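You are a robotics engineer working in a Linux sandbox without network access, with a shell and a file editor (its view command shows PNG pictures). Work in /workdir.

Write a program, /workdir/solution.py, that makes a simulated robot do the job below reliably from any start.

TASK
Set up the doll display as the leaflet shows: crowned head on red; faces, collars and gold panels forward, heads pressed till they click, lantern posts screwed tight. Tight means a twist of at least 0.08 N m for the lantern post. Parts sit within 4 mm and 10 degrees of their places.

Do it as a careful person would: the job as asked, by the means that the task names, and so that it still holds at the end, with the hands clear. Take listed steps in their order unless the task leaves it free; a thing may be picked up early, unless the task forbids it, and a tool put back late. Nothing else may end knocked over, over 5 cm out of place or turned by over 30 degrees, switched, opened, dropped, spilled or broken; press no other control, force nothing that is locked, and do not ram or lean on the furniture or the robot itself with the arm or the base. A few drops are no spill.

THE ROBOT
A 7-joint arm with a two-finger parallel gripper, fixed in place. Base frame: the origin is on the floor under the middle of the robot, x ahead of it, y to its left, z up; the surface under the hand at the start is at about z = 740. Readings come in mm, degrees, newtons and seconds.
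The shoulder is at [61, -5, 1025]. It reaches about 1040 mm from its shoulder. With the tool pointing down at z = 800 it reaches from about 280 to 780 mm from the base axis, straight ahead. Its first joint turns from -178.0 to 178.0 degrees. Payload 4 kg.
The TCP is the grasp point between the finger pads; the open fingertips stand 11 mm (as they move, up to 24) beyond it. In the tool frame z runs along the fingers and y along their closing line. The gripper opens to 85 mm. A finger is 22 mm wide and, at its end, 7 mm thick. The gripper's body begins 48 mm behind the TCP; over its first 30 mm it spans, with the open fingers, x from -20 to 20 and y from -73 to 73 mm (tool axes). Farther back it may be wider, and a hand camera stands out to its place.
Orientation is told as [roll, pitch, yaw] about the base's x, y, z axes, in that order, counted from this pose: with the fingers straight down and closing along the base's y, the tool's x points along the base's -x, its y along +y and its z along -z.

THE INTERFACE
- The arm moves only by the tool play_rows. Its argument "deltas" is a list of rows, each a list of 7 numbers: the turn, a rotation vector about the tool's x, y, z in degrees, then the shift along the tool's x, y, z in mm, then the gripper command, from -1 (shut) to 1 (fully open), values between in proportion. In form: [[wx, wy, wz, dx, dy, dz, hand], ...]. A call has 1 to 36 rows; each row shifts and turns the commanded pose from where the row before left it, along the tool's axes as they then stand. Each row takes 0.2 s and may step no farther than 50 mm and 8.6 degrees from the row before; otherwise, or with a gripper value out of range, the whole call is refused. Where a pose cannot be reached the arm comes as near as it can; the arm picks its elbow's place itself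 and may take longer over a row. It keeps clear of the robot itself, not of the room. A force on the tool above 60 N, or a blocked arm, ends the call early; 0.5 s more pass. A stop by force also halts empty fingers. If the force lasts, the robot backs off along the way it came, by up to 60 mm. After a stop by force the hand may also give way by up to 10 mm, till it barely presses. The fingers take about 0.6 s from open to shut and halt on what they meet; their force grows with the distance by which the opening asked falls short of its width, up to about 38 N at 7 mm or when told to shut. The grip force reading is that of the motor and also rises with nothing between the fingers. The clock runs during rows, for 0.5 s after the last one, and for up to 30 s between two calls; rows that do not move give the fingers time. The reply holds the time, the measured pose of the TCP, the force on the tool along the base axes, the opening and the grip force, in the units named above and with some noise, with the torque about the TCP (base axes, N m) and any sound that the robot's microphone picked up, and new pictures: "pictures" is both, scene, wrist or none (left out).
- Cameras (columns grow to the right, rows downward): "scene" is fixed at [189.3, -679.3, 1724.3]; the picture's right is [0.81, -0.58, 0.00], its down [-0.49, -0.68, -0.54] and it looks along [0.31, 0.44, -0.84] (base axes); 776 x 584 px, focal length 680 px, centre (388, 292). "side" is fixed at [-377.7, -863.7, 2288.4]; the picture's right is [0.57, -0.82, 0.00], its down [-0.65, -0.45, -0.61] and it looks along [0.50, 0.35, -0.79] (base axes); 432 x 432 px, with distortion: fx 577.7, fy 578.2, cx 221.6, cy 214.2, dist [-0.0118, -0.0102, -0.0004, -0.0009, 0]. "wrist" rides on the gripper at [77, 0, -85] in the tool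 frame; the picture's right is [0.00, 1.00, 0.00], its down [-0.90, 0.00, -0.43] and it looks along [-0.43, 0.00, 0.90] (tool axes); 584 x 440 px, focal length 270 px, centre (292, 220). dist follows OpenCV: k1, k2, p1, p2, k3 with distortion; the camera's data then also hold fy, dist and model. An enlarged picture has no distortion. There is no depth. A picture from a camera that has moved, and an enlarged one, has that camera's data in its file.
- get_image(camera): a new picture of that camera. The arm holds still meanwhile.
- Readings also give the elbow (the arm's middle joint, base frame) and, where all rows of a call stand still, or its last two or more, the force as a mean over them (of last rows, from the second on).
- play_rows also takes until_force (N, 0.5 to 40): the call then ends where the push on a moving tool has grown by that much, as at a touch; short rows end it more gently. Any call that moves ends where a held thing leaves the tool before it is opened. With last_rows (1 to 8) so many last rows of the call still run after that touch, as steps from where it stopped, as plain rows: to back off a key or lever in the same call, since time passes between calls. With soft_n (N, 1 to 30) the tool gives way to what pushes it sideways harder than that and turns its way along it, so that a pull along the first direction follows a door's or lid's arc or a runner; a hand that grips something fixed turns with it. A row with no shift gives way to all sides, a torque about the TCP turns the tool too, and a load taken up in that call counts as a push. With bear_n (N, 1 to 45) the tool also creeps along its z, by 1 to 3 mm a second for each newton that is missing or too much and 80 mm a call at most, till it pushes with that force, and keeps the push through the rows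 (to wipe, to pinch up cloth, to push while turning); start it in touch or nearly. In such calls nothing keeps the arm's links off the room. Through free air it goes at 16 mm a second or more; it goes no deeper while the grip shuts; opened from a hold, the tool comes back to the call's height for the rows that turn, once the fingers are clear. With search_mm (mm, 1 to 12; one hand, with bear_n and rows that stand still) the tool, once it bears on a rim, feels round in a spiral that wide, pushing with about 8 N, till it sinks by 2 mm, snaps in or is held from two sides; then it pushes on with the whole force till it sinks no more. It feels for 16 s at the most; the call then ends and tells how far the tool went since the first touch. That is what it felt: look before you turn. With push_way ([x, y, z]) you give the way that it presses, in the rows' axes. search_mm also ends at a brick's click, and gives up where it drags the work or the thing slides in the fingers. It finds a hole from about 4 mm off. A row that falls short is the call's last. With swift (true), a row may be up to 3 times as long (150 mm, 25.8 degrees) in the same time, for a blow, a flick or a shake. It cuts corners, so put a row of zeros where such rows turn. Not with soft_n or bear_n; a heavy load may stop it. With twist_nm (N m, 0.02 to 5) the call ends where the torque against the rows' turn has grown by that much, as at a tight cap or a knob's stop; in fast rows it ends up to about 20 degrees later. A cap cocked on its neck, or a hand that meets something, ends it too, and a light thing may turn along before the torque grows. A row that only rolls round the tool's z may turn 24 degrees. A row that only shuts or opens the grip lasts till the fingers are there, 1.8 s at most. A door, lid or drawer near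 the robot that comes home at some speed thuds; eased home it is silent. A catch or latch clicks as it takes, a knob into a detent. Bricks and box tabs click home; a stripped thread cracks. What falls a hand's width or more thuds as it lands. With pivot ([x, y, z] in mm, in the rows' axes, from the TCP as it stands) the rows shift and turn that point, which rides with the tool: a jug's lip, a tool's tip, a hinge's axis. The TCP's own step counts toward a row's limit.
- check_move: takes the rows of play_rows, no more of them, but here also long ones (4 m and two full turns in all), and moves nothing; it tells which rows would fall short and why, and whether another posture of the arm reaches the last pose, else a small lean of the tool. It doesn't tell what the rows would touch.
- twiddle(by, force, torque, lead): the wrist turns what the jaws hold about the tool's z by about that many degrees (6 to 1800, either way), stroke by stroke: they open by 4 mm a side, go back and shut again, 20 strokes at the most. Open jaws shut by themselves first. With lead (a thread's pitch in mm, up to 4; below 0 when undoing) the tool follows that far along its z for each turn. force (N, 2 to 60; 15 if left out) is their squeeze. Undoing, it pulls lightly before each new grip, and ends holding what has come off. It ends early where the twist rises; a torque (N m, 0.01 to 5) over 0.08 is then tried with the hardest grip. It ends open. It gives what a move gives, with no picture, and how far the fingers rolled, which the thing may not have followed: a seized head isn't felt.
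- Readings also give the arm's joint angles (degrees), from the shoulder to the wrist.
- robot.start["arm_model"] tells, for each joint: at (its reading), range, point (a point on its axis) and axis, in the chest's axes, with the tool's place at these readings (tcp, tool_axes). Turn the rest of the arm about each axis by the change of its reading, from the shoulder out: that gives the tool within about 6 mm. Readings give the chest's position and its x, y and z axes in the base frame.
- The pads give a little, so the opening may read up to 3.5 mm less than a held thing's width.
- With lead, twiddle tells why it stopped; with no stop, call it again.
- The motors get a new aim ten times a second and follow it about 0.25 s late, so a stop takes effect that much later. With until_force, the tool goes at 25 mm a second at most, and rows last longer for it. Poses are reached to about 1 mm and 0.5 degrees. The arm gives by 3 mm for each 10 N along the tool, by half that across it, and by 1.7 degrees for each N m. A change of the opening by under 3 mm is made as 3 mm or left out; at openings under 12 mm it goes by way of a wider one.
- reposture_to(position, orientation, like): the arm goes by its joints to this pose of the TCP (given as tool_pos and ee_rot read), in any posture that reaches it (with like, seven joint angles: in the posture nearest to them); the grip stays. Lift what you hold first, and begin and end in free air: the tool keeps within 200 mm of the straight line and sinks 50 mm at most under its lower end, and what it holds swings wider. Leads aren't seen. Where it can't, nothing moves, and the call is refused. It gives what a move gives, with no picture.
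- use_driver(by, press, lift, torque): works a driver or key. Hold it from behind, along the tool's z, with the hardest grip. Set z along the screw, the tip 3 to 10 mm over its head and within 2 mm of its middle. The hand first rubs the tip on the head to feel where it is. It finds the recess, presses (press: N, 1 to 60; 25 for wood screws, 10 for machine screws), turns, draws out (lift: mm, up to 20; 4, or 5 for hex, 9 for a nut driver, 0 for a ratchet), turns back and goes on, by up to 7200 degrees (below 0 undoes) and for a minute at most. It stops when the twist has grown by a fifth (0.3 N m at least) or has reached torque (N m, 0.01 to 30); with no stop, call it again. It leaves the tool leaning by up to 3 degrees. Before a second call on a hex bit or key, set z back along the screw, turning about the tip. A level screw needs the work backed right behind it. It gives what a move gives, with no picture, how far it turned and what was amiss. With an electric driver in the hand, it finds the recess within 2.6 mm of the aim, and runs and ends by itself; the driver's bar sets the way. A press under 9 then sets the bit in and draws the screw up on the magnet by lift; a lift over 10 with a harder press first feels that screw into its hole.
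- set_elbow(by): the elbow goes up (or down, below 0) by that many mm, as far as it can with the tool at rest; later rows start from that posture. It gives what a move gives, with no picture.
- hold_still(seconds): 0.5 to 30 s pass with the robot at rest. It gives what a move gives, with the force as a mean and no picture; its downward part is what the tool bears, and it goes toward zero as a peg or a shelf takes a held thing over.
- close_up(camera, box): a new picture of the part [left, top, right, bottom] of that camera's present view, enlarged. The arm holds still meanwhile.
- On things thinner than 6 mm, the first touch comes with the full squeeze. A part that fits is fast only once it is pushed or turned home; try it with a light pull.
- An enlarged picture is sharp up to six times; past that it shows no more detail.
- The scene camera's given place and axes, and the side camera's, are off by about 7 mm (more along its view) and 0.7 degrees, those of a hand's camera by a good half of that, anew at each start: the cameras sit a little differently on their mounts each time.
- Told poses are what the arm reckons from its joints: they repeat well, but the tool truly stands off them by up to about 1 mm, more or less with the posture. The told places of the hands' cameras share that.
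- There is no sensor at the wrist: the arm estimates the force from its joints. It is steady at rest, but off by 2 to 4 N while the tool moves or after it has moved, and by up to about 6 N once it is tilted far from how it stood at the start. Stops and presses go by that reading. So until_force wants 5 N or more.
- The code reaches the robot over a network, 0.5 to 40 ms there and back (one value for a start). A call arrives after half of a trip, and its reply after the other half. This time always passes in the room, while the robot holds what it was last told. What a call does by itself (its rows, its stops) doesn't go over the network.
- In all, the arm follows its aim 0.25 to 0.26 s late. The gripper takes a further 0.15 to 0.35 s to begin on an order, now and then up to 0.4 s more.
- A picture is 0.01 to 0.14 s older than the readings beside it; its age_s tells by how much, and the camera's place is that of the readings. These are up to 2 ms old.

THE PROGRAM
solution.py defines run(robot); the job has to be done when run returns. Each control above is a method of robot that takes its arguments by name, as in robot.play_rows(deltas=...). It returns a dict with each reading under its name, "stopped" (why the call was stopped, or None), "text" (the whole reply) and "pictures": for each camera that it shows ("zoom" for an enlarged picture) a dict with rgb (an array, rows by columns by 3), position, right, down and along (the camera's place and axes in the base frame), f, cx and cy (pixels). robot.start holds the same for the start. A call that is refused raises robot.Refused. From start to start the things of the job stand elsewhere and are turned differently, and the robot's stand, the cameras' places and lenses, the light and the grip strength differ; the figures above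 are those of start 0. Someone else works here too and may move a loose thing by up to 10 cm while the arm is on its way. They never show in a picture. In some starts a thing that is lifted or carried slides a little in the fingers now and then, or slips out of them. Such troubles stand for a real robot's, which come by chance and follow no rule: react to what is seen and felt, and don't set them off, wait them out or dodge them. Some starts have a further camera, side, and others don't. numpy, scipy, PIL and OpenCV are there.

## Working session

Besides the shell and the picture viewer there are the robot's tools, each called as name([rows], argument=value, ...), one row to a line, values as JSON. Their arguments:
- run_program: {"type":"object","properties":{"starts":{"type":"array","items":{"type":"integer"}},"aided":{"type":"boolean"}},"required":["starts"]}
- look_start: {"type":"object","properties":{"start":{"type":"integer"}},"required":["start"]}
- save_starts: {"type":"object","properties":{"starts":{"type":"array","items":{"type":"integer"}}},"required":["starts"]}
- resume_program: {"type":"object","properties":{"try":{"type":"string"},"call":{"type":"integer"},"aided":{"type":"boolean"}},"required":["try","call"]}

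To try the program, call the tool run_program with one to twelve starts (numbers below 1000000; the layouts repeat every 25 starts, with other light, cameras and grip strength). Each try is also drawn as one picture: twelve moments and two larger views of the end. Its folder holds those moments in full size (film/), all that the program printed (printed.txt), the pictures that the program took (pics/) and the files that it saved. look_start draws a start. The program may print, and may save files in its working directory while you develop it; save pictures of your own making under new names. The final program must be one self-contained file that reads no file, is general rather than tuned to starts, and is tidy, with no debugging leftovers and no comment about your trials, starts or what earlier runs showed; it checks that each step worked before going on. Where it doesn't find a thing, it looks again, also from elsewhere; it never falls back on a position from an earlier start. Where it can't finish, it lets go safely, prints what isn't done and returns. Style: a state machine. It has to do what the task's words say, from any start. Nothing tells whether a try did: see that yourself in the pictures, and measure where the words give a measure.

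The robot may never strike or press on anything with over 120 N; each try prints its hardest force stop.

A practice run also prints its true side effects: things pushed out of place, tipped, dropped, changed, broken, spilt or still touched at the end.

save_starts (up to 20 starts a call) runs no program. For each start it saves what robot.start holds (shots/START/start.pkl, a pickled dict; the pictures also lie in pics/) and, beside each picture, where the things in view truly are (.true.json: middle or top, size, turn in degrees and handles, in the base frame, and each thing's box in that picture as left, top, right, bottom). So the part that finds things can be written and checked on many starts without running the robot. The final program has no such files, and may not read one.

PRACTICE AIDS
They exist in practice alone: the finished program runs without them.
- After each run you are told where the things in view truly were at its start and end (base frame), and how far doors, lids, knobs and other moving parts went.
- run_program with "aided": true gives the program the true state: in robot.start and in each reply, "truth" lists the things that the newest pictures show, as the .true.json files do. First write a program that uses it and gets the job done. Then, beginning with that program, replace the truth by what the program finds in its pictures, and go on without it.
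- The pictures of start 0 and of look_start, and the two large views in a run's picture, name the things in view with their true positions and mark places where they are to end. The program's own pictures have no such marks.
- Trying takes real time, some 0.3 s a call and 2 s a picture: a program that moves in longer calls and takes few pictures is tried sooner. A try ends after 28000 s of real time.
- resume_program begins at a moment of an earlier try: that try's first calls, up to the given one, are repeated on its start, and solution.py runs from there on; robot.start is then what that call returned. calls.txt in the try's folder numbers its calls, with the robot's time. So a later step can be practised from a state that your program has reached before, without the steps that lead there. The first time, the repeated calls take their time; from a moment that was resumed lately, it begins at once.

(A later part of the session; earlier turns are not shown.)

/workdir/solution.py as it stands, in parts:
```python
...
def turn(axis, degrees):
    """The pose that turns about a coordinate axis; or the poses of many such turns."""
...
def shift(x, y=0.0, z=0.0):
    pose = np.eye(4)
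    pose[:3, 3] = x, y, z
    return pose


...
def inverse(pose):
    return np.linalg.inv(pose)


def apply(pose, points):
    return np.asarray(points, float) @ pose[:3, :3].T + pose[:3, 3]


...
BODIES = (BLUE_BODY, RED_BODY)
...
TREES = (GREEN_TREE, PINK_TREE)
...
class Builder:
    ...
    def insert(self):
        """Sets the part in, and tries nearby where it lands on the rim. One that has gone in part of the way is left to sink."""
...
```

View /tmp/h1.png

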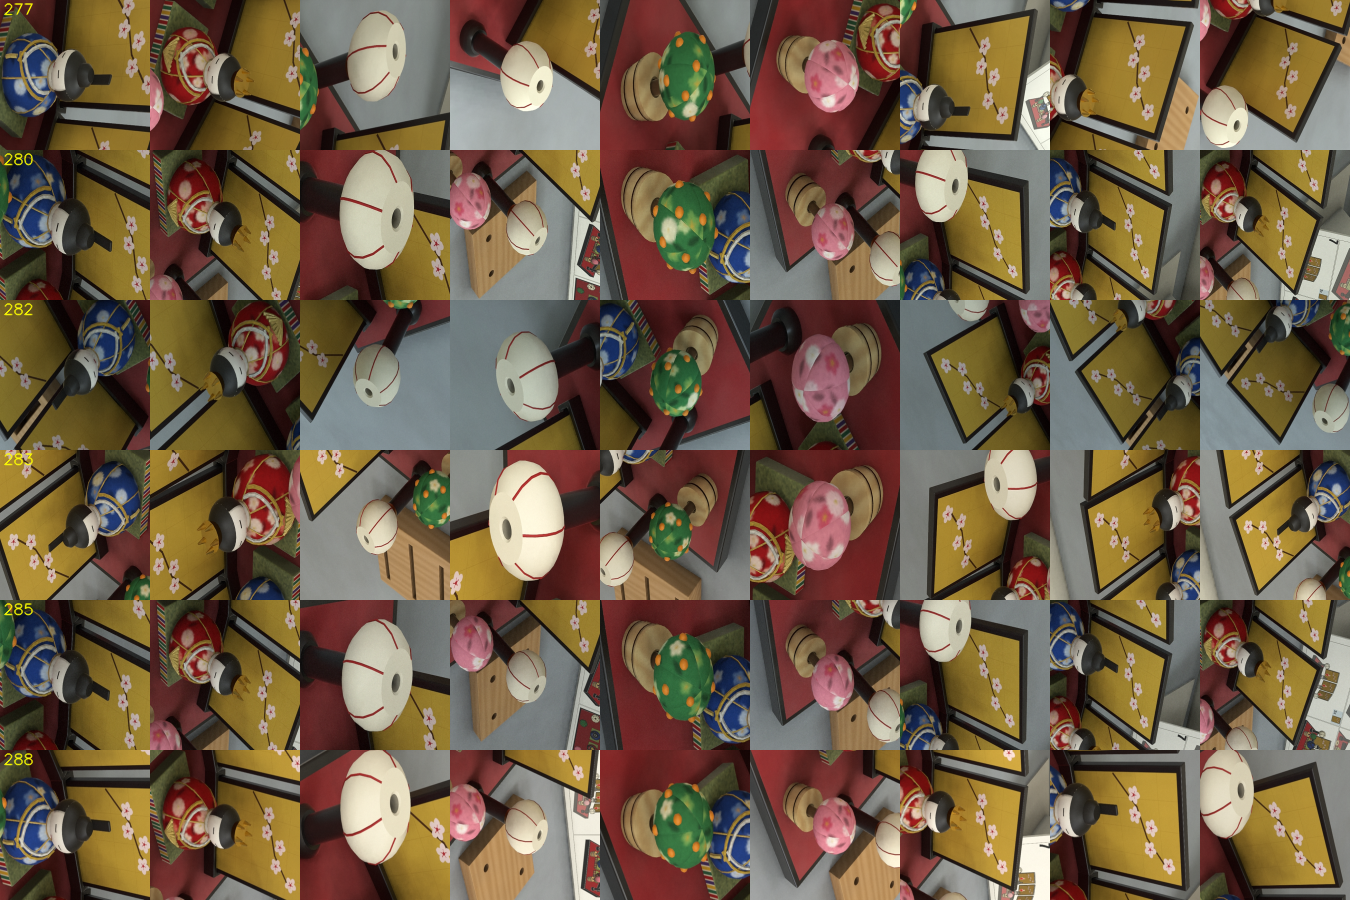

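View /tmp/h2.png

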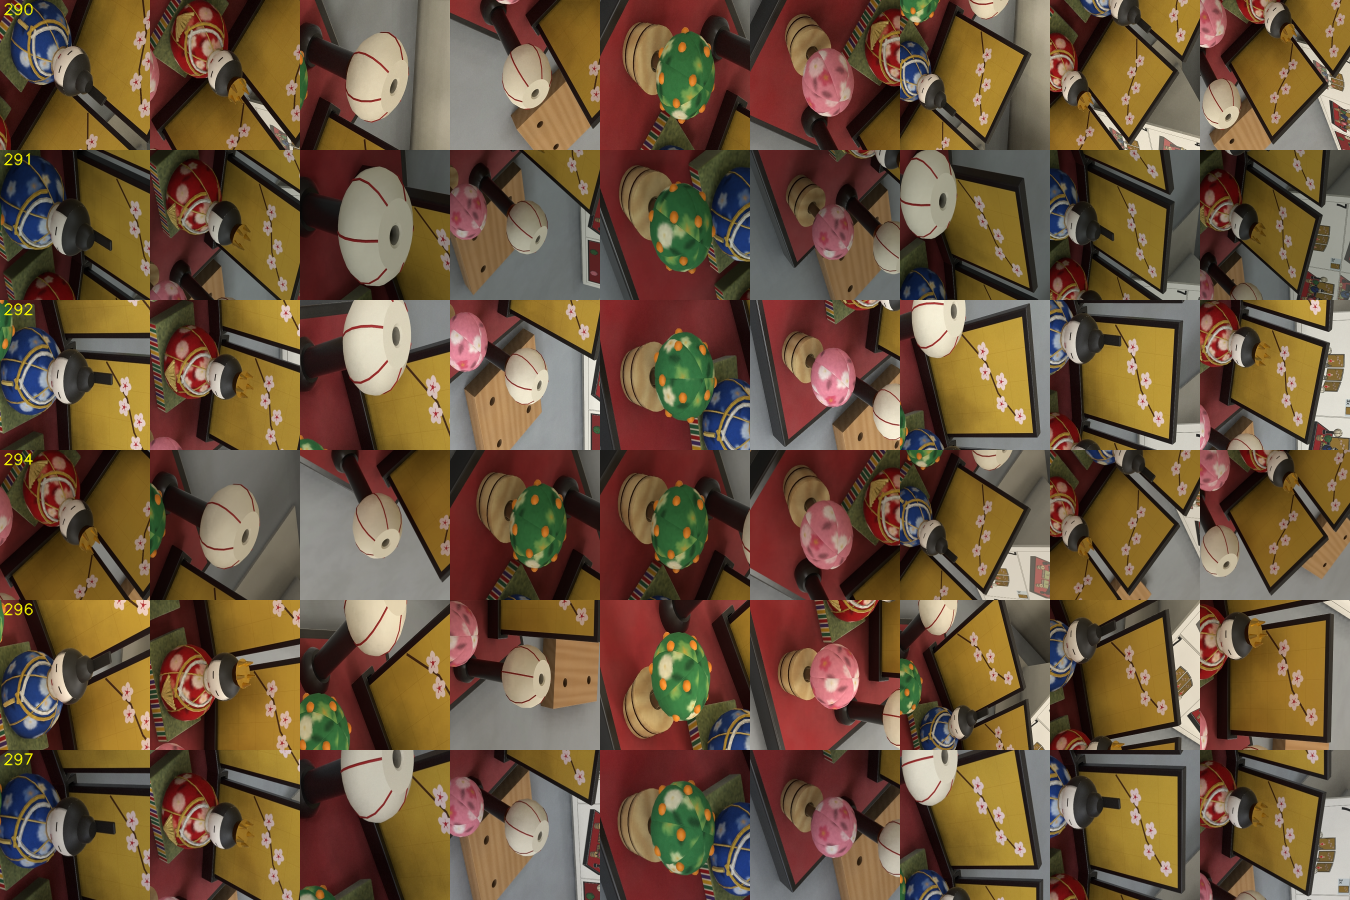

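```bash
cd /workdir; cat > dev/meas043.py <<'E'
import re,sys,numpy as np
sys.path.insert(0,'/workdir')
import solution as S
T={
277:"doll plinth middle [594.0, 241.0, 768.0], turned 177.0 degrees; screen panel middle [503.0, 190.0, 826.0], turned 157.0 degrees; screen panel middle [590.0, 170.0, 826.0], turned 177.0 degrees; screen panel middle [679.0, 181.0, 826.0], turned -163.0 degrees; rush mat middle [551.0, 235.0, 771.0], turned -3.0 degrees; blue doll body middle [635.0, 232.0, 799.0], turned 177.0 degrees; tree tub middle [515.0, 305.0, 777.0], turned -52.0 degrees; green toy tree middle [678.0, 296.0, 809.0], turned 106.0 degrees; lantern globe middle [461.0, 255.0, 845.0], turned 156.0 degrees; rush mat middle [636.0, 232.0, 771.0], turned 177.0 degrees; red doll body middle [551.0, 235.0, 799.0], turned 177.0 degrees; tree tub middle [679.0, 297.0, 777.0], turned -161.0 degrees; pink toy tree middle [515.0, 305.0, 809.0], turned 19.0 degrees; lantern globe middle [727.0, 243.0, 845.0], turned -6.0 degrees; capped doll head middle [635.0, 232.0, 840.0], turned 177.0 degrees; lantern post middle [727.0, 243.0, 806.0], turned -95.0 degrees",
280:"doll plinth middle [561.0, 83.0, 768.0], turned -89.0 degrees; screen panel middle [618.0, -5.0, 826.0], turned -110.0 degrees; screen panel middle [633.0, 83.0, 826.0], turned -89.0 degrees; screen panel middle [616.0, 172.0, 826.0], turned -69.0 degrees; rush mat middle [569.0, 125.0, 771.0], turned -89.0 degrees; blue doll body middle [568.0, 125.0, 799.0], turned -90.0 degrees; tree tub middle [502.0, 0.0, 777.0], turned -102.0 degrees; green toy tree middle [500.0, 165.0, 809.0], turned 71.0 degrees; lantern globe middle [555.0, -50.0, 845.0], turned 0.0 degrees; rush mat middle [570.0, 41.0, 771.0], turned -89.0 degrees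; red doll body middle [570.0, 41.0, 799.0], turned -89.0 degrees; tree tub middle [500.0, 165.0, 777.0], turned -114.0 degrees; pink toy tree middle [503.0, 0.0, 809.0], turned 57.0 degrees; lantern globe middle [551.0, 216.0, 845.0], turned -83.0 degrees; capped doll head middle [568.0, 125.0, 840.0], turned -88.0 degrees; lantern post middle [554.0, -50.0, 806.0], turned -99.0 degrees",
282:"doll plinth middle [644.0, 108.0, 768.0], turned -18.0 degrees; screen panel middle [577.0, 188.0, 826.0], turned 2.0 degrees; screen panel middle [666.0, 177.0, 826.0], turned -18.0 degrees; screen panel middle [745.0, 135.0, 826.0], turned -38.0 degrees; rush mat middle [687.0, 103.0, 771.0], turned -18.0 degrees; blue doll body middle [606.0, 128.0, 799.0], turned -17.0 degrees; tree tub middle [548.0, 75.0, 777.0], turned -11.0 degrees; green toy tree middle [549.0, 75.0, 809.0], turned 126.0 degrees; lantern globe middle [515.0, 140.0, 845.0], turned 3.0 degrees; rush mat middle [607.0, 128.0, 771.0], turned -18.0 degrees; red doll body middle [687.0, 103.0, 799.0], turned -18.0 degrees; tree tub middle [704.0, 26.0, 777.0], turned -81.0 degrees; pink toy tree middle [704.0, 26.0, 809.0], turned 155.0 degrees; lantern globe middle [769.0, 60.0, 845.0], turned 116.0 degrees; capped doll head middle [606.0, 128.0, 840.0], turned -18.0 degrees; lantern post middle [769.0, 60.0, 806.0], turned -106.0 degrees",
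283:"doll plinth middle [484.0, 302.0, 768.0], turned -45.0 degrees; screen panel middle [461.0, 403.0, 826.0], turned -25.0 degrees; screen panel middle [534.0, 353.0, 826.0], turned -45.0 degrees; screen panel middle [583.0, 278.0, 827.0], turned -65.0 degrees; rush mat middle [460.0, 337.0, 771.0], turned -45.0 degrees; blue doll body middle [459.0, 337.0, 799.0], turned -45.0 degrees; tree tub middle [384.0, 317.0, 777.0], turned 113.0 degrees; green toy tree middle [384.0, 317.0, 809.0], turned 45.0 degrees; lantern globe middle [572.0, 202.0, 845.0], turned 48.0 degrees; rush mat middle [519.0, 278.0, 771.0], turned -45.0 degrees; red doll body middle [519.0, 278.0, 799.0], turned -45.0 degrees; tree tub middle [500.0, 201.0, 777.0], turned -51.0 degrees; pink toy tree middle [499.0, 201.0, 809.0], turned -100.0 degrees; lantern globe middle [384.0, 390.0, 845.0], turned -8.0 degrees; capped doll head middle [459.0, 337.0, 840.0], turned -45.0 degrees; lantern post middle [572.0, 202.0, 806.0], turned 120.0 degrees",
285:"doll plinth middle [555.0, 122.0, 768.0], turned -91.0 degrees; screen panel middle [610.0, 33.0, 826.0], turned -111.0 degrees; screen panel middle [627.0, 121.0, 826.0], turned -91.0 degrees; screen panel middle [612.0, 210.0, 826.0], turned -71.0 degrees; rush mat middle [564.0, 164.0, 771.0], turned -90.0 degrees; blue doll body middle [563.0, 164.0, 799.0], turned -92.0 degrees; tree tub middle [495.0, 41.0, 777.0], turned -133.0 degrees; green toy tree middle [496.0, 204.0, 809.0], turned -152.0 degrees; lantern globe middle [549.0, 255.0, 845.0], turned 156.0 degrees; rush mat middle [563.0, 80.0, 771.0], turned 89.0 degrees; red doll body middle [563.0, 80.0, 799.0], turned -92.0 degrees; tree tub middle [496.0, 205.0, 777.0], turned -8.0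 degrees; pink toy tree middle [495.0, 41.0, 809.0], turned -94.0 degrees; lantern globe middle [545.0, -10.0, 845.0], turned 145.0 degrees; capped doll head middle [563.0, 164.0, 840.0], turned -90.0 degrees; lantern post middle [546.0, -11.0, 806.0], turned -116.0 degrees",
288:"doll plinth middle [611.0, 33.0, 768.0], turned -87.0 degrees; screen panel middle [662.0, 125.0, 826.0], turned -67.0 degrees; screen panel middle [683.0, 38.0, 826.0], turned -87.0 degrees; screen panel middle [673.0, -51.0, 826.0], turned -107.0 degrees; rush mat middle [622.0, -8.0, 771.0], turned -87.0 degrees; blue doll body middle [617.0, 76.0, 799.0], turned -87.0 degrees; tree tub middle [557.0, -52.0, 777.0], turned -59.0 degrees; green toy tree middle [547.0, 111.0, 809.0], turned -133.0 degrees; lantern globe middle [612.0, -101.0, 845.0], turned 104.0 degrees; rush mat middle [617.0, 76.0, 771.0], turned 94.0 degrees; red doll body middle [622.0, -8.0, 799.0], turned -87.0 degrees; tree tub middle [547.0, 111.0, 777.0], turned 135.0 degrees; pink toy tree middle [557.0, -52.0, 809.0], turned 37.0 degrees; lantern globe middle [596.0, 166.0, 845.0], turned 72.0 degrees; capped doll head middle [617.0, 76.0, 840.0], turned -86.0 degrees; lantern post middle [596.0, 165.0, 806.0], turned -71.0 degrees",
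290:"doll plinth middle [718.0, -19.0, 768.0], turned -157.0 degrees; screen panel middle [659.0, -105.0, 826.0], turned -177.0 degrees; screen panel middle [746.0, -85.0, 826.0], turned -157.0 degrees; screen panel middle [821.0, -36.0, 826.0], turned -137.0 degrees; rush mat middle [683.0, -43.0, 771.0], turned 23.0 degrees; blue doll body middle [760.0, -9.0, 799.0], turned -152.0 degrees; tree tub middle [770.0, 69.0, 777.0], turned 113.0 degrees; green toy tree middle [770.0, 69.0, 809.0], turned 133.0 degrees; lantern globe middle [837.0, 41.0, 845.0], turned -1.0 degrees; rush mat middle [760.0, -9.0, 771.0], turned 24.0 degrees; red doll body middle [683.0, -43.0, 799.0], turned -159.0 degrees; tree tub middle [619.0, 4.0, 777.0], turned -133.0 degrees; pink toy tree middle [619.0, 4.0, 809.0], turned 77.0 degrees; lantern globe middle [593.0, -63.0, 845.0], turned 98.0 degrees; capped doll head middle [760.0, -9.0, 840.0], turned -157.0 degrees; lantern post middle [837.0, 41.0, 806.0], turned -132.0 degrees",
291:"doll plinth middle [595.0, 10.0, 768.0], turned -91.0 degrees; screen panel middle [649.0, -79.0, 826.0], turned -111.0 degrees; screen panel middle [667.0, 9.0, 826.0], turned -91.0 degrees; screen panel middle [652.0, 98.0, 826.0], turned -71.0 degrees; rush mat middle [602.0, -32.0, 771.0], turned 89.0 degrees; blue doll body middle [603.0, 52.0, 799.0], turned -91.0 degrees; tree tub middle [536.0, 93.0, 777.0], turned -122.0 degrees; green toy tree middle [535.0, 93.0, 809.0], turned 66.0 degrees; lantern globe middle [585.0, -123.0, 845.0], turned -53.0 degrees; rush mat middle [604.0, 53.0, 771.0], turned -91.0 degrees; red doll body middle [602.0, -32.0, 799.0], turned -91.0 degrees; tree tub middle [533.0, -71.0, 777.0], turned -179.0 degrees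; pink toy tree middle [534.0, -71.0, 809.0], turned 45.0 degrees; lantern globe middle [589.0, 143.0, 845.0], turned 47.0 degrees; capped doll head middle [603.0, 52.0, 840.0], turned -91.0 degrees; lantern post middle [589.0, 143.0, 806.0], turned -69.0 degrees",
292:"doll plinth middle [617.0, 72.0, 768.0], turned -95.0 degrees; screen panel middle [665.0, -21.0, 826.0], turned -115.0 degrees; screen panel middle [689.0, 65.0, 826.0], turned -95.0 degrees; screen panel middle [683.0, 156.0, 827.0], turned -75.0 degrees; rush mat middle [621.0, 29.0, 771.0], turned 85.0 degrees; blue doll body middle [629.0, 113.0, 799.0], turned -95.0 degrees; tree tub middle [565.0, 159.0, 777.0], turned -83.0 degrees; green toy tree middle [566.0, 159.0, 809.0], turned -76.0 degrees; lantern globe middle [621.0, 205.0, 845.0], turned -83.0 degrees; rush mat middle [629.0, 113.0, 771.0], turned -96.0 degrees; red doll body middle [622.0, 29.0, 799.0], turned -95.0 degrees; tree tub middle [550.0, -4.0, 777.0], turned -54.0 degrees; pink toy tree middle [549.0, -4.0, 809.0], turned 179.0 degrees; lantern globe middle [598.0, -60.0, 845.0], turned -82.0 degrees; capped doll head middle [629.0, 113.0, 840.0], turned -92.0 degrees; lantern post middle [597.0, -60.0, 806.0], turned 89.0 degrees",
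294:"doll plinth middle [628.0, -209.0, 768.0], turned -180.0 degrees; screen panel middle [540.0, -266.0, 826.0], turned 161.0 degrees; screen panel middle [628.0, -281.0, 826.0], turned -179.0 degrees; screen panel middle [716.0, -265.0, 826.0], turned -159.0 degrees; rush mat middle [671.0, -216.0, 771.0], turned 0.0 degrees; blue doll body middle [670.0, -217.0, 799.0], turned 179.0 degrees; tree tub middle [546.0, -150.0, 777.0], turned -91.0 degrees; green toy tree middle [710.0, -149.0, 809.0], turned 115.0 degrees; lantern globe middle [495.0, -202.0, 845.0], turned 158.0 degrees; rush mat middle [586.0, -217.0, 771.0], turned 0.0 degrees; red doll body middle [586.0, -217.0, 799.0], turned 179.0 degrees; tree tub middle [710.0, -148.0, 777.0], turned -123.0 degrees; pink toy tree middle [546.0, -150.0, 809.0], turned 93.0 degrees; lantern globe middle [761.0, -200.0, 845.0], turned -81.0 degrees; capped doll head middle [671.0, -217.0, 840.0], turned -178.0 degrees; lantern post middle [495.0, -202.0, 806.0], turned -130.0 degrees",
296:"doll plinth middle [763.0, 40.0, 768.0], turned -157.0 degrees; screen panel middle [704.0, -46.0, 826.0], turned -177.0 degrees; screen panel middle [792.0, -26.0, 826.0], turned -157.0 degrees; screen panel middle [866.0, 23.0, 826.0], turned -137.0 degrees; rush mat middle [805.0, 49.0, 771.0], turned -156.0 degrees; blue doll body middle [805.0, 49.0, 799.0], turned -157.0 degrees; tree tub middle [814.0, 128.0, 777.0], turned -9.0 degrees; green toy tree middle [814.0, 128.0, 809.0], turned 17.0 degrees; lantern globe middle [882.0, 101.0, 845.0], turned 40.0 degrees; rush mat middle [728.0, 16.0, 771.0], turned -157.0 degrees; red doll body middle [728.0, 16.0, 799.0], turned -157.0 degrees; tree tub middle [665.0, 63.0, 777.0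], turned 18.0 degrees; pink toy tree middle [665.0, 62.0, 809.0], turned -28.0 degrees; lantern globe middle [638.0, -5.0, 845.0], turned 22.0 degrees; capped doll head middle [805.0, 49.0, 840.0], turned -158.0 degrees; lantern post middle [638.0, -5.0, 806.0], turned 94.0 degrees",
297:"doll plinth middle [424.0, 431.0, 768.0], turned -43.0 degrees; screen panel middle [524.0, 410.0, 827.0], turned -63.0 degrees; screen panel middle [474.0, 483.0, 826.0], turned -43.0 degrees; screen panel middle [398.0, 533.0, 826.0], turned -23.0 degrees; rush mat middle [460.0, 408.0, 771.0], turned 136.0 degrees; blue doll body middle [399.0, 466.0, 799.0], turned -42.0 degrees; tree tub middle [323.0, 443.0, 777.0], turned 2.0 degrees; green toy tree middle [323.0, 443.0, 809.0], turned 76.0 degrees; lantern globe middle [321.0, 516.0, 845.0], turned 37.0 degrees; rush mat middle [399.0, 466.0, 771.0], turned 136.0 degrees; red doll body middle [460.0, 408.0, 799.0], turned -43.0 degrees; tree tub middle [442.0, 331.0, 777.0], turned -64.0 degrees; pink toy tree middle [442.0, 330.0, 809.0], turned 100.0 degrees; lantern globe middle [515.0, 334.0, 845.0], turned 8.0 degrees; capped doll head middle [399.0, 466.0, 840.0], turned -43.0 degrees; lantern post middle [515.0, 334.0, 806.0], turned 137.0 degrees",
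}
print([(k.name,np.round(s[:3,3],1).tolist()) for k,s in S.LEAFLET_ORDER])
K={'screen panel':S.PANEL,'rush mat':S.MAT,'tree tub':S.TUB,'lantern globe':S.GLOBE,'lantern post':S.POST,'capped doll head':S.CAPPED_HEAD,'blue doll body':S.BODIES[0],'red doll body':S.BODIES[1],'green toy tree':S.TREES[0],'pink toy tree':S.TREES[1]}
for s,t in T.items():
    it=[(m[0].strip(),np.array(eval(m[1])),float(m[2])) for m in re.findall(r'([a-z ]+) middle (\[.*?\]), turned (\S+) deg',t)]
    P=S.shift(*it[0][1])@S.turn('z',it[0][2]); wd=wa=0
    for n,p,a in it[1:]:
        q=S.apply(S.inverse(P),p); k=K[n]
        seat=min((x for kk,x in S.LEAFLET_ORDER if kk is k),key=lambda x:np.linalg.norm(x[:2,3]-q[:2]))
        wd=max(wd,np.linalg.norm(seat[:2,3]-q[:2]))
        if k.period:
            d=(a-it[0][2]-np.degrees(np.arctan2(seat[1,0],seat[0,0]))+k.period/2)%k.period-k.period/2; wa=max(wa,abs(d))
    print(s,'worst mm %.1f deg %.1f'%(wd,wa))
E
python dev/meas043.py; ls pics shots | head -30
```

```text
[('tub', [-82.0, -60.0, 0.0]), ('tub', [82.0, -60.0, 0.0]), ('lantern post', [-133.0, -8.0, 0.0]), ('lantern post', [133.0, -8.0, 0.0]), ('mat', [-42.0, 8.0, 0.0]), ('mat', [42.0, 8.0, 0.0]), ('blue body', [-42.0, 8.0, 13.7]), ('red body', [42.0, 8.0, 13.7]), ('capped head', [-42.0, 8.0, 56.9]), ('crowned head', [42.0, 8.0, 56.9]), ('lantern globe', [-133.0, -8.0, 64.0]), ('lantern globe', [133.0, -8.0, 64.0]), ('green tree', [-82.0, -60.0, 9.2]), ('pink tree', [82.0, -60.0, 9.2]), ('screen panel', [-87.8, 56.0, 0.0]), ('screen panel', [0.0, 72.0, 0.0]), ('screen panel', [87.8, 56.0, 0.0])]
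277 worst mm 1.3 deg 0.0
280 worst mm 1.4 deg 1.0
282 worst mm 2.0 deg 1.0
283 worst mm 3.1 deg 0.0
285 worst mm 1.4 deg 1.0
288 worst mm 2.2 deg 1.0
290 worst mm 1.0 deg 5.0
291 worst mm 1.4 deg 0.0
292 worst mm 2.9 deg 3.0
294 worst mm 1.4 deg 2.0
296 worst mm 1.7 deg 1.0
297 worst mm 3.2 deg 1.0
pics:

shots:
0
1
10
11
12
13
14
15
16
17
18
19
2
20
21
22
23
24
3
4
5
6
7
8
9
```

```bash
cd /workdir; cp solution.py tmp/solution_043.py; cat src/c_arm.py; grep -n "class Roadmap" -A75 src/e_plan.py
```

```text
# ---------------------------------------------------------------------------- the arm
# A posture holds the joints 1, 2, 4, 5, 6 and 7, with the elbow in the arm's upright plane.

SHOULDER = np.array([60.0, 0.0, 1024.7])
UPPER_ARM, FOREARM, WRIST = 420.8, 314.3, 309.5
LIMITS = np.array([[-110, 0, 11, -125, 14, -172], [130, 110, 138, 125, 110, 172]], float)
FULL_GAP = 85.0
FOREARM_BOX = np.array([[(-48, 0, -FOREARM), (48, 48, 0)]])
FLIP = turn("y", 180)
CAMERA = shift(77, 0, -85) @ turn("y", -25.52) @ turn("z", 90)


class Trouble(Exception):
    """A step did not go as it should."""


def tool_at(point, yaw, pitch=0.0):
    """The tool's pose; with a positive pitch the fingers swing toward the camera's side."""
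    return shift(*point) @ turn("z", yaw) @ turn("y", pitch) @ FLIP


def raised(pose, height):
    return shift(0, 0, height) @ pose


def posture(pose):
    """The posture that gives this pose of the tool, or comes nearest to it; or those of many poses."""
    wrist = pose[..., :3, 3] - WRIST * pose[..., :3, 2] - SHOULDER
    span = np.clip(np.linalg.norm(wrist, axis=-1), UPPER_ARM - FOREARM + 1, UPPER_ARM + FOREARM - 1e-3)
    swing = heading(wrist)
    elbow = np.degrees(np.arccos((span ** 2 - UPPER_ARM ** 2 - FOREARM ** 2) / (2 * UPPER_ARM * FOREARM)))
    lift = np.degrees(np.arctan2(np.hypot(wrist[..., 0], wrist[..., 1]), wrist[..., 2])
                      - np.arccos((UPPER_ARM ** 2 + span ** 2 - FOREARM ** 2) / (2 * UPPER_ARM * span)))
    hand = turn("y", -lift - elbow) @ turn("z", -swing) @ pose
    return np.stack([swing, lift, elbow, -heading(hand[..., 2]), lean(hand), -heading(hand[..., 2, :2] * [1, -1])], axis=-1)


def forearm_pose(q, third=0.0):
    elbow = shift(*SHOULDER) @ turn("z", q[0]) @ turn("y", q[1]) @ shift(0, 0, UPPER_ARM) @ turn("z", -third)
    return elbow @ turn("y", q[2]) @ shift(0, 0, FOREARM)


def tool_pose(q, third=0.0):
    return forearm_pose(q, third) @ turn("z", -q[3]) @ turn("y", q[4]) @ turn("z", 180 - q[5]) @ shift(0, 0, WRIST)


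def strain(pose):
    """How near a pose comes to the joints' limits; infinite beyond them."""
    share = np.abs(2 * (posture(pose) - LIMITS[0]) / (LIMITS[1] - LIMITS[0]) - 1)
    return np.where(share.max(axis=-1) > 1, np.inf, np.sum(share[..., 2:] ** 4 + 1.5 * share[..., 2:] ** 16, axis=-1))


def fingertip(gap):
    """How far the fingertips stand beyond the TCP."""
    return np.sqrt(57.15 ** 2 - (37.6 - (FULL_GAP - gap) / 2) ** 2) - 32


def hand_boxes(gap):
    """The hand as boxes (low and high corner) in the tool's frame; all are mirrored in y."""
    y, z = gap / 2, fingertip(gap)
    return np.array([[(-11, y, z - 38), (11, y + 7.5, z)],
                     [(-13, y + 4, z - 38), (13, y + 14, z - 9)],
                     [(-20, y + 2, z - 58), (20, y + 33, z - 37)],
                     [(-22, 0, -105), (22, 62 + gap / 6, z - 52)],
                     [(-64, 0, -140), (46, 44, -78)],
                     [(46, 0, -125), (106, 20, -74)],
                     [(40, 0, -205), (92, 53, -130)],
                     [(-58, 0, -370), (58, 58, -130)]], float)


class Arm:
    """Moves the robot by poses, and keeps its latest readings."""

    def __init__(self, robot):
        self.robot, self.opening, self.clicked = robot, FULL_GAP, False
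        self.read(robot.start)
        self.aim = self.pose

    def read(self, reply):
        self.reply, self.gap, self.joints = reply, reply["finger_gap"], np.array(reply["joint angles"])
        self.clicked |= any(sound in str(reply.get("heard")) for sound in ("snap", "click"))
        self.pose = shift(*reply["tool_pos"])
        self.pose[:3, :3] = Rotation.from_euler("xyz", reply["ee_rot"], degrees=True).as_matrix() @ FLIP[:3, :3]

    def follow(self, path, stride=48.0, sweep=8.4, rest=0, **options):
        """Goes straight from pose to pose. False if a force or a twist ended the move early."""
        rows, at, hand = [], self.aim, float(2 * self.opening / FULL_GAP - 1)
        for pose in path:
            step = difference(pose, at)
            count = int(max(np.linalg.norm(step[:3]) / stride, np.linalg.norm(step[3:]) / sweep)) + 1
            for _ in range(count):
                local = step.reshape(2, 3)[::-1] @ at[:3, :3] / count
                rows.append(local.ravel().tolist() + [hand])
                at = nudged(at, step / count)
        rows += [[0.0] * 6 + [hand]] * rest
        for first in range(0, len(rows), 36):
            self.read(self.robot.play_rows(deltas=rows[first:first + 36], **options))
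            short = any(key.startswith("out of reach") for key in self.reply)
            if short or self.reply["stopped"]:
                self.aim = self.pose
                if short:
                    raise Trouble("a pose was out of reach")
                return False
        # The robot does not tell its commanded pose, so the one kept here is drawn toward the readings.
        self.aim = nudged(at, (1.0 if "bear_n" in options else 0.25) * difference(self.pose, at))
        return True

    def go(self, pose, **options):
        return self.follow([pose], **options)

    def settle(self, pose, **options):
        """Goes to a pose, and corrects what it misses it by."""
        if self.go(pose, **options) and np.abs(difference(self.pose, pose)).max() > 0.5:
            self.aim = self.pose
            self.go(pose)

    def set_fingers(self, gap, rest=1):
        self.opening = min(gap, FULL_GAP)
        self.follow([], rest=rest)

    def twist(self, point):
        """The torque on the tool about the vertical through a point."""
        return (self.reply["torque"] + np.cross(self.pose[:3, 3] - point, self.reply["contact_force"]) / 1000)[2]

    @property
    def wound(self):
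        """How far the wrist's joints are off the plain posture."""
        return np.abs(self.joints[4:] - posture(self.pose)[3:]).max()

    def straighten(self):
        """Brings the elbow back into the arm's upright plane."""
        if self.wound > 22:
            self.read(self.robot.set_elbow(by=200))
            self.aim = self.pose

    def picture(self, box=None):
        """A picture of the hand camera, or an enlarged part of one."""
        reply = self.robot.get_image(camera="wrist") if box is None else self.robot.close_up(camera="wrist", box=box)
        if "tool_pos" in reply:
            self.read(reply)
        return reply["pictures"]["wrist" if box is None else "zoom"]

    def reposture(self, q):
        """Goes into a posture by the joints, in short steps."""
        goal = np.insert(q, 2, 0)
        for joints in np.linspace(self.joints, goal, int(np.abs(goal - self.joints).max() / 50) + 2)[1:]:
            pose = tool_pose(np.delete(joints, 2), joints[2])
            orientation = Rotation.from_matrix((pose @ FLIP)[:3, :3]).as_euler("xyz", degrees=True)
            self.read(self.robot.reposture_to(position=pose[:3, 3].tolist(), orientation=orientation.tolist(), like=joints.tolist()))
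            self.aim = self.pose
60:class Roadmap:
61-    """Finds free ways for the hand, with these fingers' gap and this load: a part with its pose in the tool's frame."""
62-
63-    def __init__(self, obstacles, gap, load=None):
64-        self.obstacles, self.gap, self.load = obstacles, gap, load
65-        self.postures, self.rooms, self.places, self.legs = [], [], [], {}
66-
67-    def room(self, pose):
68-        room = self.obstacles.arm_room(pose, self.gap)
69-        return min(room, self.obstacles.room(pose @ self.load.pose, self.load.kind.shape.bounds[None])) if self.load else room
70-
71-    def add(self, pose, least):
72-        """Makes a pose a stop of the map, if it is in reach and has so much room."""
73-        room = self.room(pose)
74-        if least is not None and (room < least or np.isinf(strain(pose))):
75-            return False
76-        self.postures.append(posture(pose))
77-        self.rooms.append(room)
78-        self.places.append([*pose[:2, 3], extent(pose, hand_boxes(self.gap))[0, 2] - TABLE_Z])
79-        return True
80-
81-    def leg(self, first, second):
82-        """The poses from one stop to another, a row apart and closer where there is little room, with the least room.
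83-        The room may fall short of FREE only near a stop where it does."""
84-        a, b = self.postures[first], self.postures[second]
85-        coarse = [tool_pose(q) for q in np.linspace(a, b, 5)]
86-        steps = np.array([difference(p, q) for p, q in zip(coarse, coarse[1:])])
87-        length = 4.2 * np.linalg.norm(steps.reshape(-1, 2, 3) * [[1], [5.7]], axis=-1).max() + 1e-6
88-        poses, gone, rooms = [], 0.0, [self.rooms[first]]
89-        while gone < length:
90-            stride = np.clip(4 + 1.2 * rooms[-1], 8, 46)
91-            gone += (length - gone) / np.ceil((length - gone) / stride) + 1e-9
92-            poses.append(tool_pose(a + (b - a) * gone / length))
93-            rooms.append(self.room(poses[-1]))
94-            if rooms[-1] < min(FREE, self.rooms[first] - 1 + gone / 15, self.rooms[second] - 1 + (length - gone) / 15):
95-                return None, 0
96-        return poses, min(rooms)
97-
98-    def shortest(self, first, last):
99-        """The best way through the stops, whose legs are checked only as they come up. Low and tight legs count longer."""
100-        places = np.array(self.places)
101-        aside, lowness = cdist(places[:, :2], places[:, :2]), np.maximum(CRUISE - places[:, 2], 0) / 20
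102-        lengths = cdist(self.postures * SWAY, self.postures * SWAY) + 5 + np.maximum(aside - 15, 0) * np.add.outer(lowness, lowness)
103-
104-        def charge(pair):
105-            poses, room = self.legs[pair]
106-            lengths[pair] = lengths[pair] + (aside[pair] + 1) * max(FREE - room, 0) if poses else np.inf
107-
108-        for pair in self.legs:
109-            charge(pair)
110-        for _ in range(150):
111-            before, stops = dijkstra(lengths, indices=first, return_predecessors=True)[1], [last]
112-            if before[last] < 0:
113-                break
114-            while stops[0] != first:
115-                stops.insert(0, before[stops[0]])
116-            fresh = [pair for pair in zip(stops, stops[1:]) if pair not in self.legs]
117-            if not fresh:
118-                return [pose for pair in zip(stops, stops[1:]) for pose in self.legs[pair][0]]
119-            for pair in fresh:
120-                self.legs[pair] = self.leg(*pair)
121-                charge(pair)
122-        return None
123-
124-    def route(self, start, end):
125-        """Tries with stops straight above both ends and with the arm drawn in; then adds stops at random."""
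126-        for pose in (start, end):
127-            self.add(pose, None)
128-        for pose, room in zip((start, end), self.rooms):
129-            for height in (15, 35, 60, 90, 130, 180):
130-                if not self.add(raised(pose, height), min(room - 1, NEAR)):
131-                    break
132-            q = self.postures[-1] if height > 15 else posture(pose)
133-            for share in (0.15, 0.4, 1.0):
134-                self.add(tool_pose(q + share * (np.array([q[0], 10, 80, 0, 90, q[5]]) - q)), FREE)
135-        for _ in range(12):
```

```bash
cd /workdir; for f in runs/*/printed.txt; do if grep -q slipped $f; then echo "$f: $(grep slipped $f | tr '\n' ';' | cut -c1-150)"; fi; done | grep -v "runs/03[24579]\|runs/04[02]" | tail -40
```

```text
runs/021_start14/printed.txt: lantern post: it slipped out of the fingers;
runs/021_start3/printed.txt: lantern post: it slipped out of the fingers;
runs/025_start27/printed.txt: lantern post: it slipped out of the fingers;crowned head: it slipped out of the fingers;
runs/025_start44/printed.txt: lantern post: it slipped out of the fingers;lantern post: it slipped out of the fingers;
runs/028_start34/printed.txt: lantern globe: it slipped out of the fingers;
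runs/030_start105/printed.txt: capped head: it slipped out of the fingers;
runs/030_start106/printed.txt: mat: it slipped out of the fingers;
runs/031_start115/printed.txt: lantern post: it slipped out of the fingers;crowned head: it slipped out of the fingers;
runs/031_start117/printed.txt: mat: it slipped out of the fingers;
runs/033_start427/printed.txt: tub: it slipped out of the fingers;
runs/033_start434/printed.txt: tub: it slipped out of the fingers;
runs/033_start442/printed.txt: tub: it slipped out of the fingers;
runs/033_start448/printed.txt: tub: it slipped out of the fingers;
runs/036_start207/printed.txt: mat: it slipped out of the fingers;mat: it slipped out of the fingers;mat: it slipped out of the fingers;screen panel: it slipped out of the fingers;
runs/036_start221/printed.txt: screen panel: it slipped out of the fingers;
runs/038_start238/printed.txt: screen panel: it slipped out of the fingers;screen panel: it slipped out of the fingers;
runs/041_start254/printed.txt: mat: it slipped out of the fingers;
runs/041_start256/printed.txt: capped head: it slipped out of the fingers;
runs/041_start270/printed.txt: lantern post: it slipped out of the fingers;
runs/043_start290/printed.txt: capped head: it slipped out of the fingers;
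runs/043_start292/printed.txt: mat: it slipped out of the fingers;screen panel: it slipped out of the fingers;
```

```bash
cd /workdir; sed -n 1,59p src/e_plan.py; sed -n 135,150p src/e_plan.py; cat dev/all.sh; cat dev/dry.py 2>/dev/null | head -120
```

```text
# ---------------------------------------------------------------------------- planning

NEAR = 1.5          # the least room between the fingers and anything else, at a part
FREE = 14.0         # the least room on the way
AMPLE = 35.0        # the room beyond which more makes no difference
CRUISE = 80.0       # the height above the table at which the fingers clear any loose part
APPROACH = 55.0     # the height from which a part is approached, and to which the hand withdraws
SLACK = 11.0        # how far the fingers open between two strokes of screwing
HOVER = 16.0        # how far above its holder a part is looked at
SWAY = np.array([10, 10, 7, 4, 5, 1.4])        # about how many mm the hand moves for a degree of each joint


class Obstacles:
    """The table and the surfaces of things."""

    def __init__(self, things):
        clouds = [apply(thing.pose, thing.kind.shape.surface(4.0)[0]) for thing in things]
        points = np.vstack([np.empty((0, 3))] + clouds).astype(np.float32)
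        self.points = points[np.argsort(points[:, 2])]
        self.x, self.y, self.z = self.points.T.copy()

    def room(self, pose, boxes):
        """The distance between boxes at a pose and the nearest obstacle, up to AMPLE."""
        low, high = extent(pose, boxes) + [[-AMPLE], [AMPLE]]
        level = slice(np.searchsorted(self.z, np.float32(low[2])), None)
        x, y = self.x[level], self.y[level]
        x, y, z = apply(inverse(pose), self.points[level][(x > low[0]) & (x < high[0]) & (y > low[1]) & (y < high[1])]).T
        y, room = np.abs(y), AMPLE + min(0, low[2] - TABLE_Z)
        for (x0, y0, z0), (x1, y1, z1) in boxes if len(x) else ():
            across = y - y1 if y0 <= 0 else np.maximum(y0 - y, y - y1)
            distance = np.maximum(np.maximum(np.maximum(x0 - x, x - x1), np.maximum(z0 - z, z - z1)), across)
            room = distance.min(initial=room)
        return room

    def arm_room(self, pose, gap):
        """The room for the hand and, if it is low, for the forearm."""
        room = self.room(pose, hand_boxes(gap))
        return room if lean(pose) > 145 or room < 0 else min(room, self.room(forearm_pose(posture(pose)), FOREARM_BOX))

    def room_above(self, pose, gap, least):
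        """The least room for the hand as it rises from a pose."""
        boxes, room = hand_boxes(gap), np.inf
        for rise in np.linspace(0, APPROACH, 6):
            room = min(room, self.room(raised(pose, rise), boxes))
            if room < least:
                break
        return room


def extent(pose, boxes):
    """The low and the high corner of the space that boxes at a pose take up."""
    spans = boxes.copy()
    spans[:, 0, 1] = -boxes[:, 1, 1]
    middle, half = apply(pose, spans.mean(axis=1)), (spans[:, 1] - spans[:, 0]) / 2 @ np.abs(pose[:3, :3].T)
    return np.array([(middle - half).min(axis=0), (middle + half).max(axis=0)])


        for _ in range(12):
            if path := self.shortest(0, 1):
                return path
            for _ in range(30):
                near = RANDOM.integers(len(self.postures)) if RANDOM.random() < 0.6 else RANDOM.integers(2)
                pose = tool_pose(self.postures[near] + RANDOM.normal(size=6) / SWAY * RANDOM.choice([15, 40, 100]))
                if lean(pose) > 105:
                    self.add(pose, min(FREE, self.rooms[near] + 2))
        raise Trouble("there is no free way")


def viewpoints(target, distance, spin=0.0, tilts=(10, 20, 30, 40, 0), rolls=(0,)):
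    """Poses within reach from which the camera sees a point, above the fingers."""
    for tilt, roll in itertools.product(tilts, rolls):
        tool = turn("z", heading(target - SHOULDER)) @ turn("x", roll) @ tool_at((0, 0, 0), 180, tilt) @ turn("z", spin)
        tool = shift(*target - apply(tool @ CAMERA, distance * unit(np.array([0, -0.3, 1.0])))) @ tool
cd /workdir/dev; (python dry.py ${1:-0} $(seq 0 2 24) > /tmp/d0.txt 2>&1 & python dry.py ${1:-0} $(seq 1 2 23) > /tmp/d1.txt 2>&1; wait); cat /tmp/d0.txt /tmp/d1.txt | sort -n | cut -c1-220
"""dry.py [seed] layouts... : the state machine on a kinematic robot with perfect sight. seed>0 scatters the loose parts anew"""
import os;os.environ['OMP_NUM_THREADS']=os.environ['OPENBLAS_NUM_THREADS']='1'
import sys,glob,pickle,time,traceback
for f in sorted(glob.glob('/workdir/src/[a-f]_*.py')): exec(compile(open(f).read(),f,'exec'))
np.set_printoptions(precision=1,suppress=True,linewidth=170)
KINDS={k.name:k for k in list(globals().values()) if isinstance(k,Kind)}
WORLDS=pickle.load(open('/workdir/tmp/worlds.pkl','rb'));RNG=np.random.default_rng(0);VERBOSE=os.environ.get('V')
class Fake:
    class Refused(Exception): pass
    def __init__(s):
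        s.T=tool_at((540,0,1110),180,20);s.gap=85;s.clock=0;s.rolled=0;s.least=(99,'');s.start=s.rep()
    def rep(s,**k):
        return {'clock':s.clock,'tool_pos':list(s.T[:3,3]),'ee_rot':list(Rotation.from_matrix((s.T@FLIP)[:3,:3]).as_euler('xyz',degrees=True)),'contact_force':[0,0,0],'torque':[0,0,0.3*(s.gap<25 and s.rolled>2*1500)],'finger_gap':s.gap,'joint angles':list(np.insert(posture(s.T),2,0)),'stopped':None,**k}
    def play_rows(s,deltas,until_force=None,**k):
        b=s.b;s.clock+=.5;others=Obstacles([t for t in b.things if t is not b.job.part])
        for d in deltas:
            assert np.linalg.norm(d[3:6])<=50 and (np.linalg.norm(d[:3])<=8.6 or (np.abs(d[:2]).max()<1e-3 and abs(d[2])<=24)),d
            T=s.T@motion(np.r_[d[3:6],d[:3]]);q=posture(T);s.clock+=.2
            if q[2]<3 or q[2]>147 or q[4]>119 or abs(q[5])>180: return s.rep(**{'out of reach':1})
            if b.state=='slot_in' and until_force and not getattr(s,'dip',0)==b.job.states+1000*id(b.job): s.dip=b.job.states+1000*id(b.job);b.lean=round(lean(T@b.job.part.place))
            s.T=T;s.gap=(d[6]+1)*42.5
            if s.gap<1: s.gap=POST.grips[0].width if b.state=='screw' else b.transfer.grip.width
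            s.rolled=(s.rolled+np.linalg.norm(d[:3]))*(b.state=='screw')
            s.least=min(s.least,(round(float(others.arm_room(T,s.gap)),1),b.state+' '+b.job.kind.name))
            if until_force and b.state=='drag' and extent(T,hand_boxes(s.gap))[0,2]<745.5: return s.rep(stopped='force')
            if until_force and b.holding and b.state!='put_down':
                h=(T@b.job.part.place)[2,3]-b.goal.pose[2,3]-b.job.kind.proud*(b.goal.holder is b.plinth and until_force<15)
                if h<0: s.T=raised(T,-h);return s.rep(stopped='force',heard='snap' if until_force>15 else None)
        return s.rep()
    def set_elbow(s,by): return s.rep()
    def reposture_to(s,position,orientation,like=None): s.T=shift(*position);s.T[:3,:3]=Rotation.from_euler('xyz',orientation,degrees=True).as_matrix()@FLIP[:3,:3];return s.rep()
def jiggle(t,s): t.pose=t.pose if t.holder is not None and not isinstance(t.holder,Arm) else nudged(t.pose,RNG.normal(size=6)*s)
def fit(*a,**k): return 0.8
def fit_held(part,*a): jiggle(part,[.4,.4,.4,.5,.5,.3]);return .8
Camera.wide=Camera.zoom=lambda *a:None
Builder.look_round=lambda s:None
Builder.refresh=lambda s,t,v:t and jiggle(t,[.3,.3,0,0,0,.1])
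Builder.identify=lambda s,t,v:jiggle(t,[.5,.5,0,0,0,.3])
Builder.is_seated=lambda *a:True
def spin(*a): pass
_fv=front_views;FV=[]
def front_views(t,*a):
    r=_fv(t,*a);d=(inverse(t.pose)@r[0]@CAMERA)[:3,3]-t.kind.shape.centre;FV.append('%d@%d'%(angle_between(d,UP),bearing(*d[:2])));return r
def wrap_state(name):
    f=getattr(Builder,name)
    def g(self):
        self.state=name
        try: r=f(self)
        except Exception as e:
            self.notes.append('!%s %s: %s'%(name,self.job.kind.name,e))
            if not isinstance(e,Trouble): traceback.print_exc()
            if not hasattr(self,'first'): self.first=1;pickle.dump((dump(self),name),open('/workdir/tmp/fail%d.pkl'%self.layout,'wb'))
            raise
        if name=='plan' and r==self.drag: self.notes.append('drag')
        elif name=='plan' and (self.goal is None or r==self.put_down): self.notes.append('put_down' if self.holding else 'pluck')
        elif name=='plan':
            tr=self.transfer;t=[round(180-lean(p@tr.grasp)) for p in (self.job.part.pose,tr.goal)]
            if VERBOSE: print(self.job.kind.name,self.goal.holder and self.goal.holder.kind.name,t,'cost %.1f'%tr.cost,tr.gaps)
        if name=='slot_in': self.notes.append('lean %d%s'%(self.lean,'w'*(self.transfer.grip.width>50)))
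        if name=='release' and self.goal.holder is not self.plinth: self.notes.append('park %s %s'%(self.job.kind.name[-5:],self.goal.holder.kind.name if self.goal.holder else round(lean(self.goal.pose))))
        return r
    setattr(Builder,name,g)
for n in 'choose plan approach grip carry insert slot_in press release verify adjust_head put_down drag screw recover inspect give_up'.split(): wrap_state(n)
def dump(b):
    T=b.fixtures+b.parts
    return dict(world=[(t.kind.name,t.pose) for t in T],part=b.job.part and T.index(b.job.part),seat=b.job.seat,aim=b.arm.aim,gap=b.arm.gap,table=b.table,holding=b.holding,transfer=b.transfer and (b.transfer.grasp,b.transfer.goal,b.transfer.gaps))
def build(i,seed=0):
    w,table,_=WORLDS[i];r=Fake();b=r.b=Builder(r);b.table,b.set_up,b.notes,b.layout=table,True,[],i;b.survey=b.choose;w=list(w);rng=np.random.default_rng(seed*100+i)
    for t in b.fixtures+b.parts:
        if t.kind is not PANEL: k=[n for n,_ in w].index(t.kind.name);t.place=w.pop(k)[1]
    b.jobs[-3:] = sorted(b.jobs[-3:], key=lambda job: job.seat[0, 3] * apply(inverse(b.plinth.pose), SHOULDER)[0])
    for t in b.parts if seed else ():
        if t.kind is not PANEL:
            P=t.place;others=KDTree(Obstacles([o for o in b.things if o is not t]).points[:,:2])
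            for _ in range(30):
                t.place=nudged(P,[*rng.uniform(-60,60,2),0,0,0,rng.uniform(-180,180)]);pts=apply(t.place,t.kind.shape.hull)
                if others.query(Obstacles([t]).points[:,:2])[0].min()>15 and inset(table,t.centre)>40 and 270<np.linalg.norm((t.centre-SHOULDER)[:2])<800: break
            else: t.place=P
    return b
if __name__=='__main__':
    seed=int(sys.argv[1]);print_=print
    for i in map(int,sys.argv[2:]):
        b=build(i,seed);t0=time.process_time();print=print_ if VERBOSE else lambda *a,**k:None
        b.run();print=print_;notes=[n if (c:=b.notes.count(n))==1 else '%s x%d'%(n,c) for n in dict.fromkeys(b.notes)]
        print(i,'ok' if all(j.done for j in b.jobs) else 'FAIL','sim %d cpu %d'%(b.arm.robot.clock,time.process_time()-t0),'least',*b.arm.robot.least,'|','; '.join(notes),'front',*FV,flush=True);FV.clear()
```

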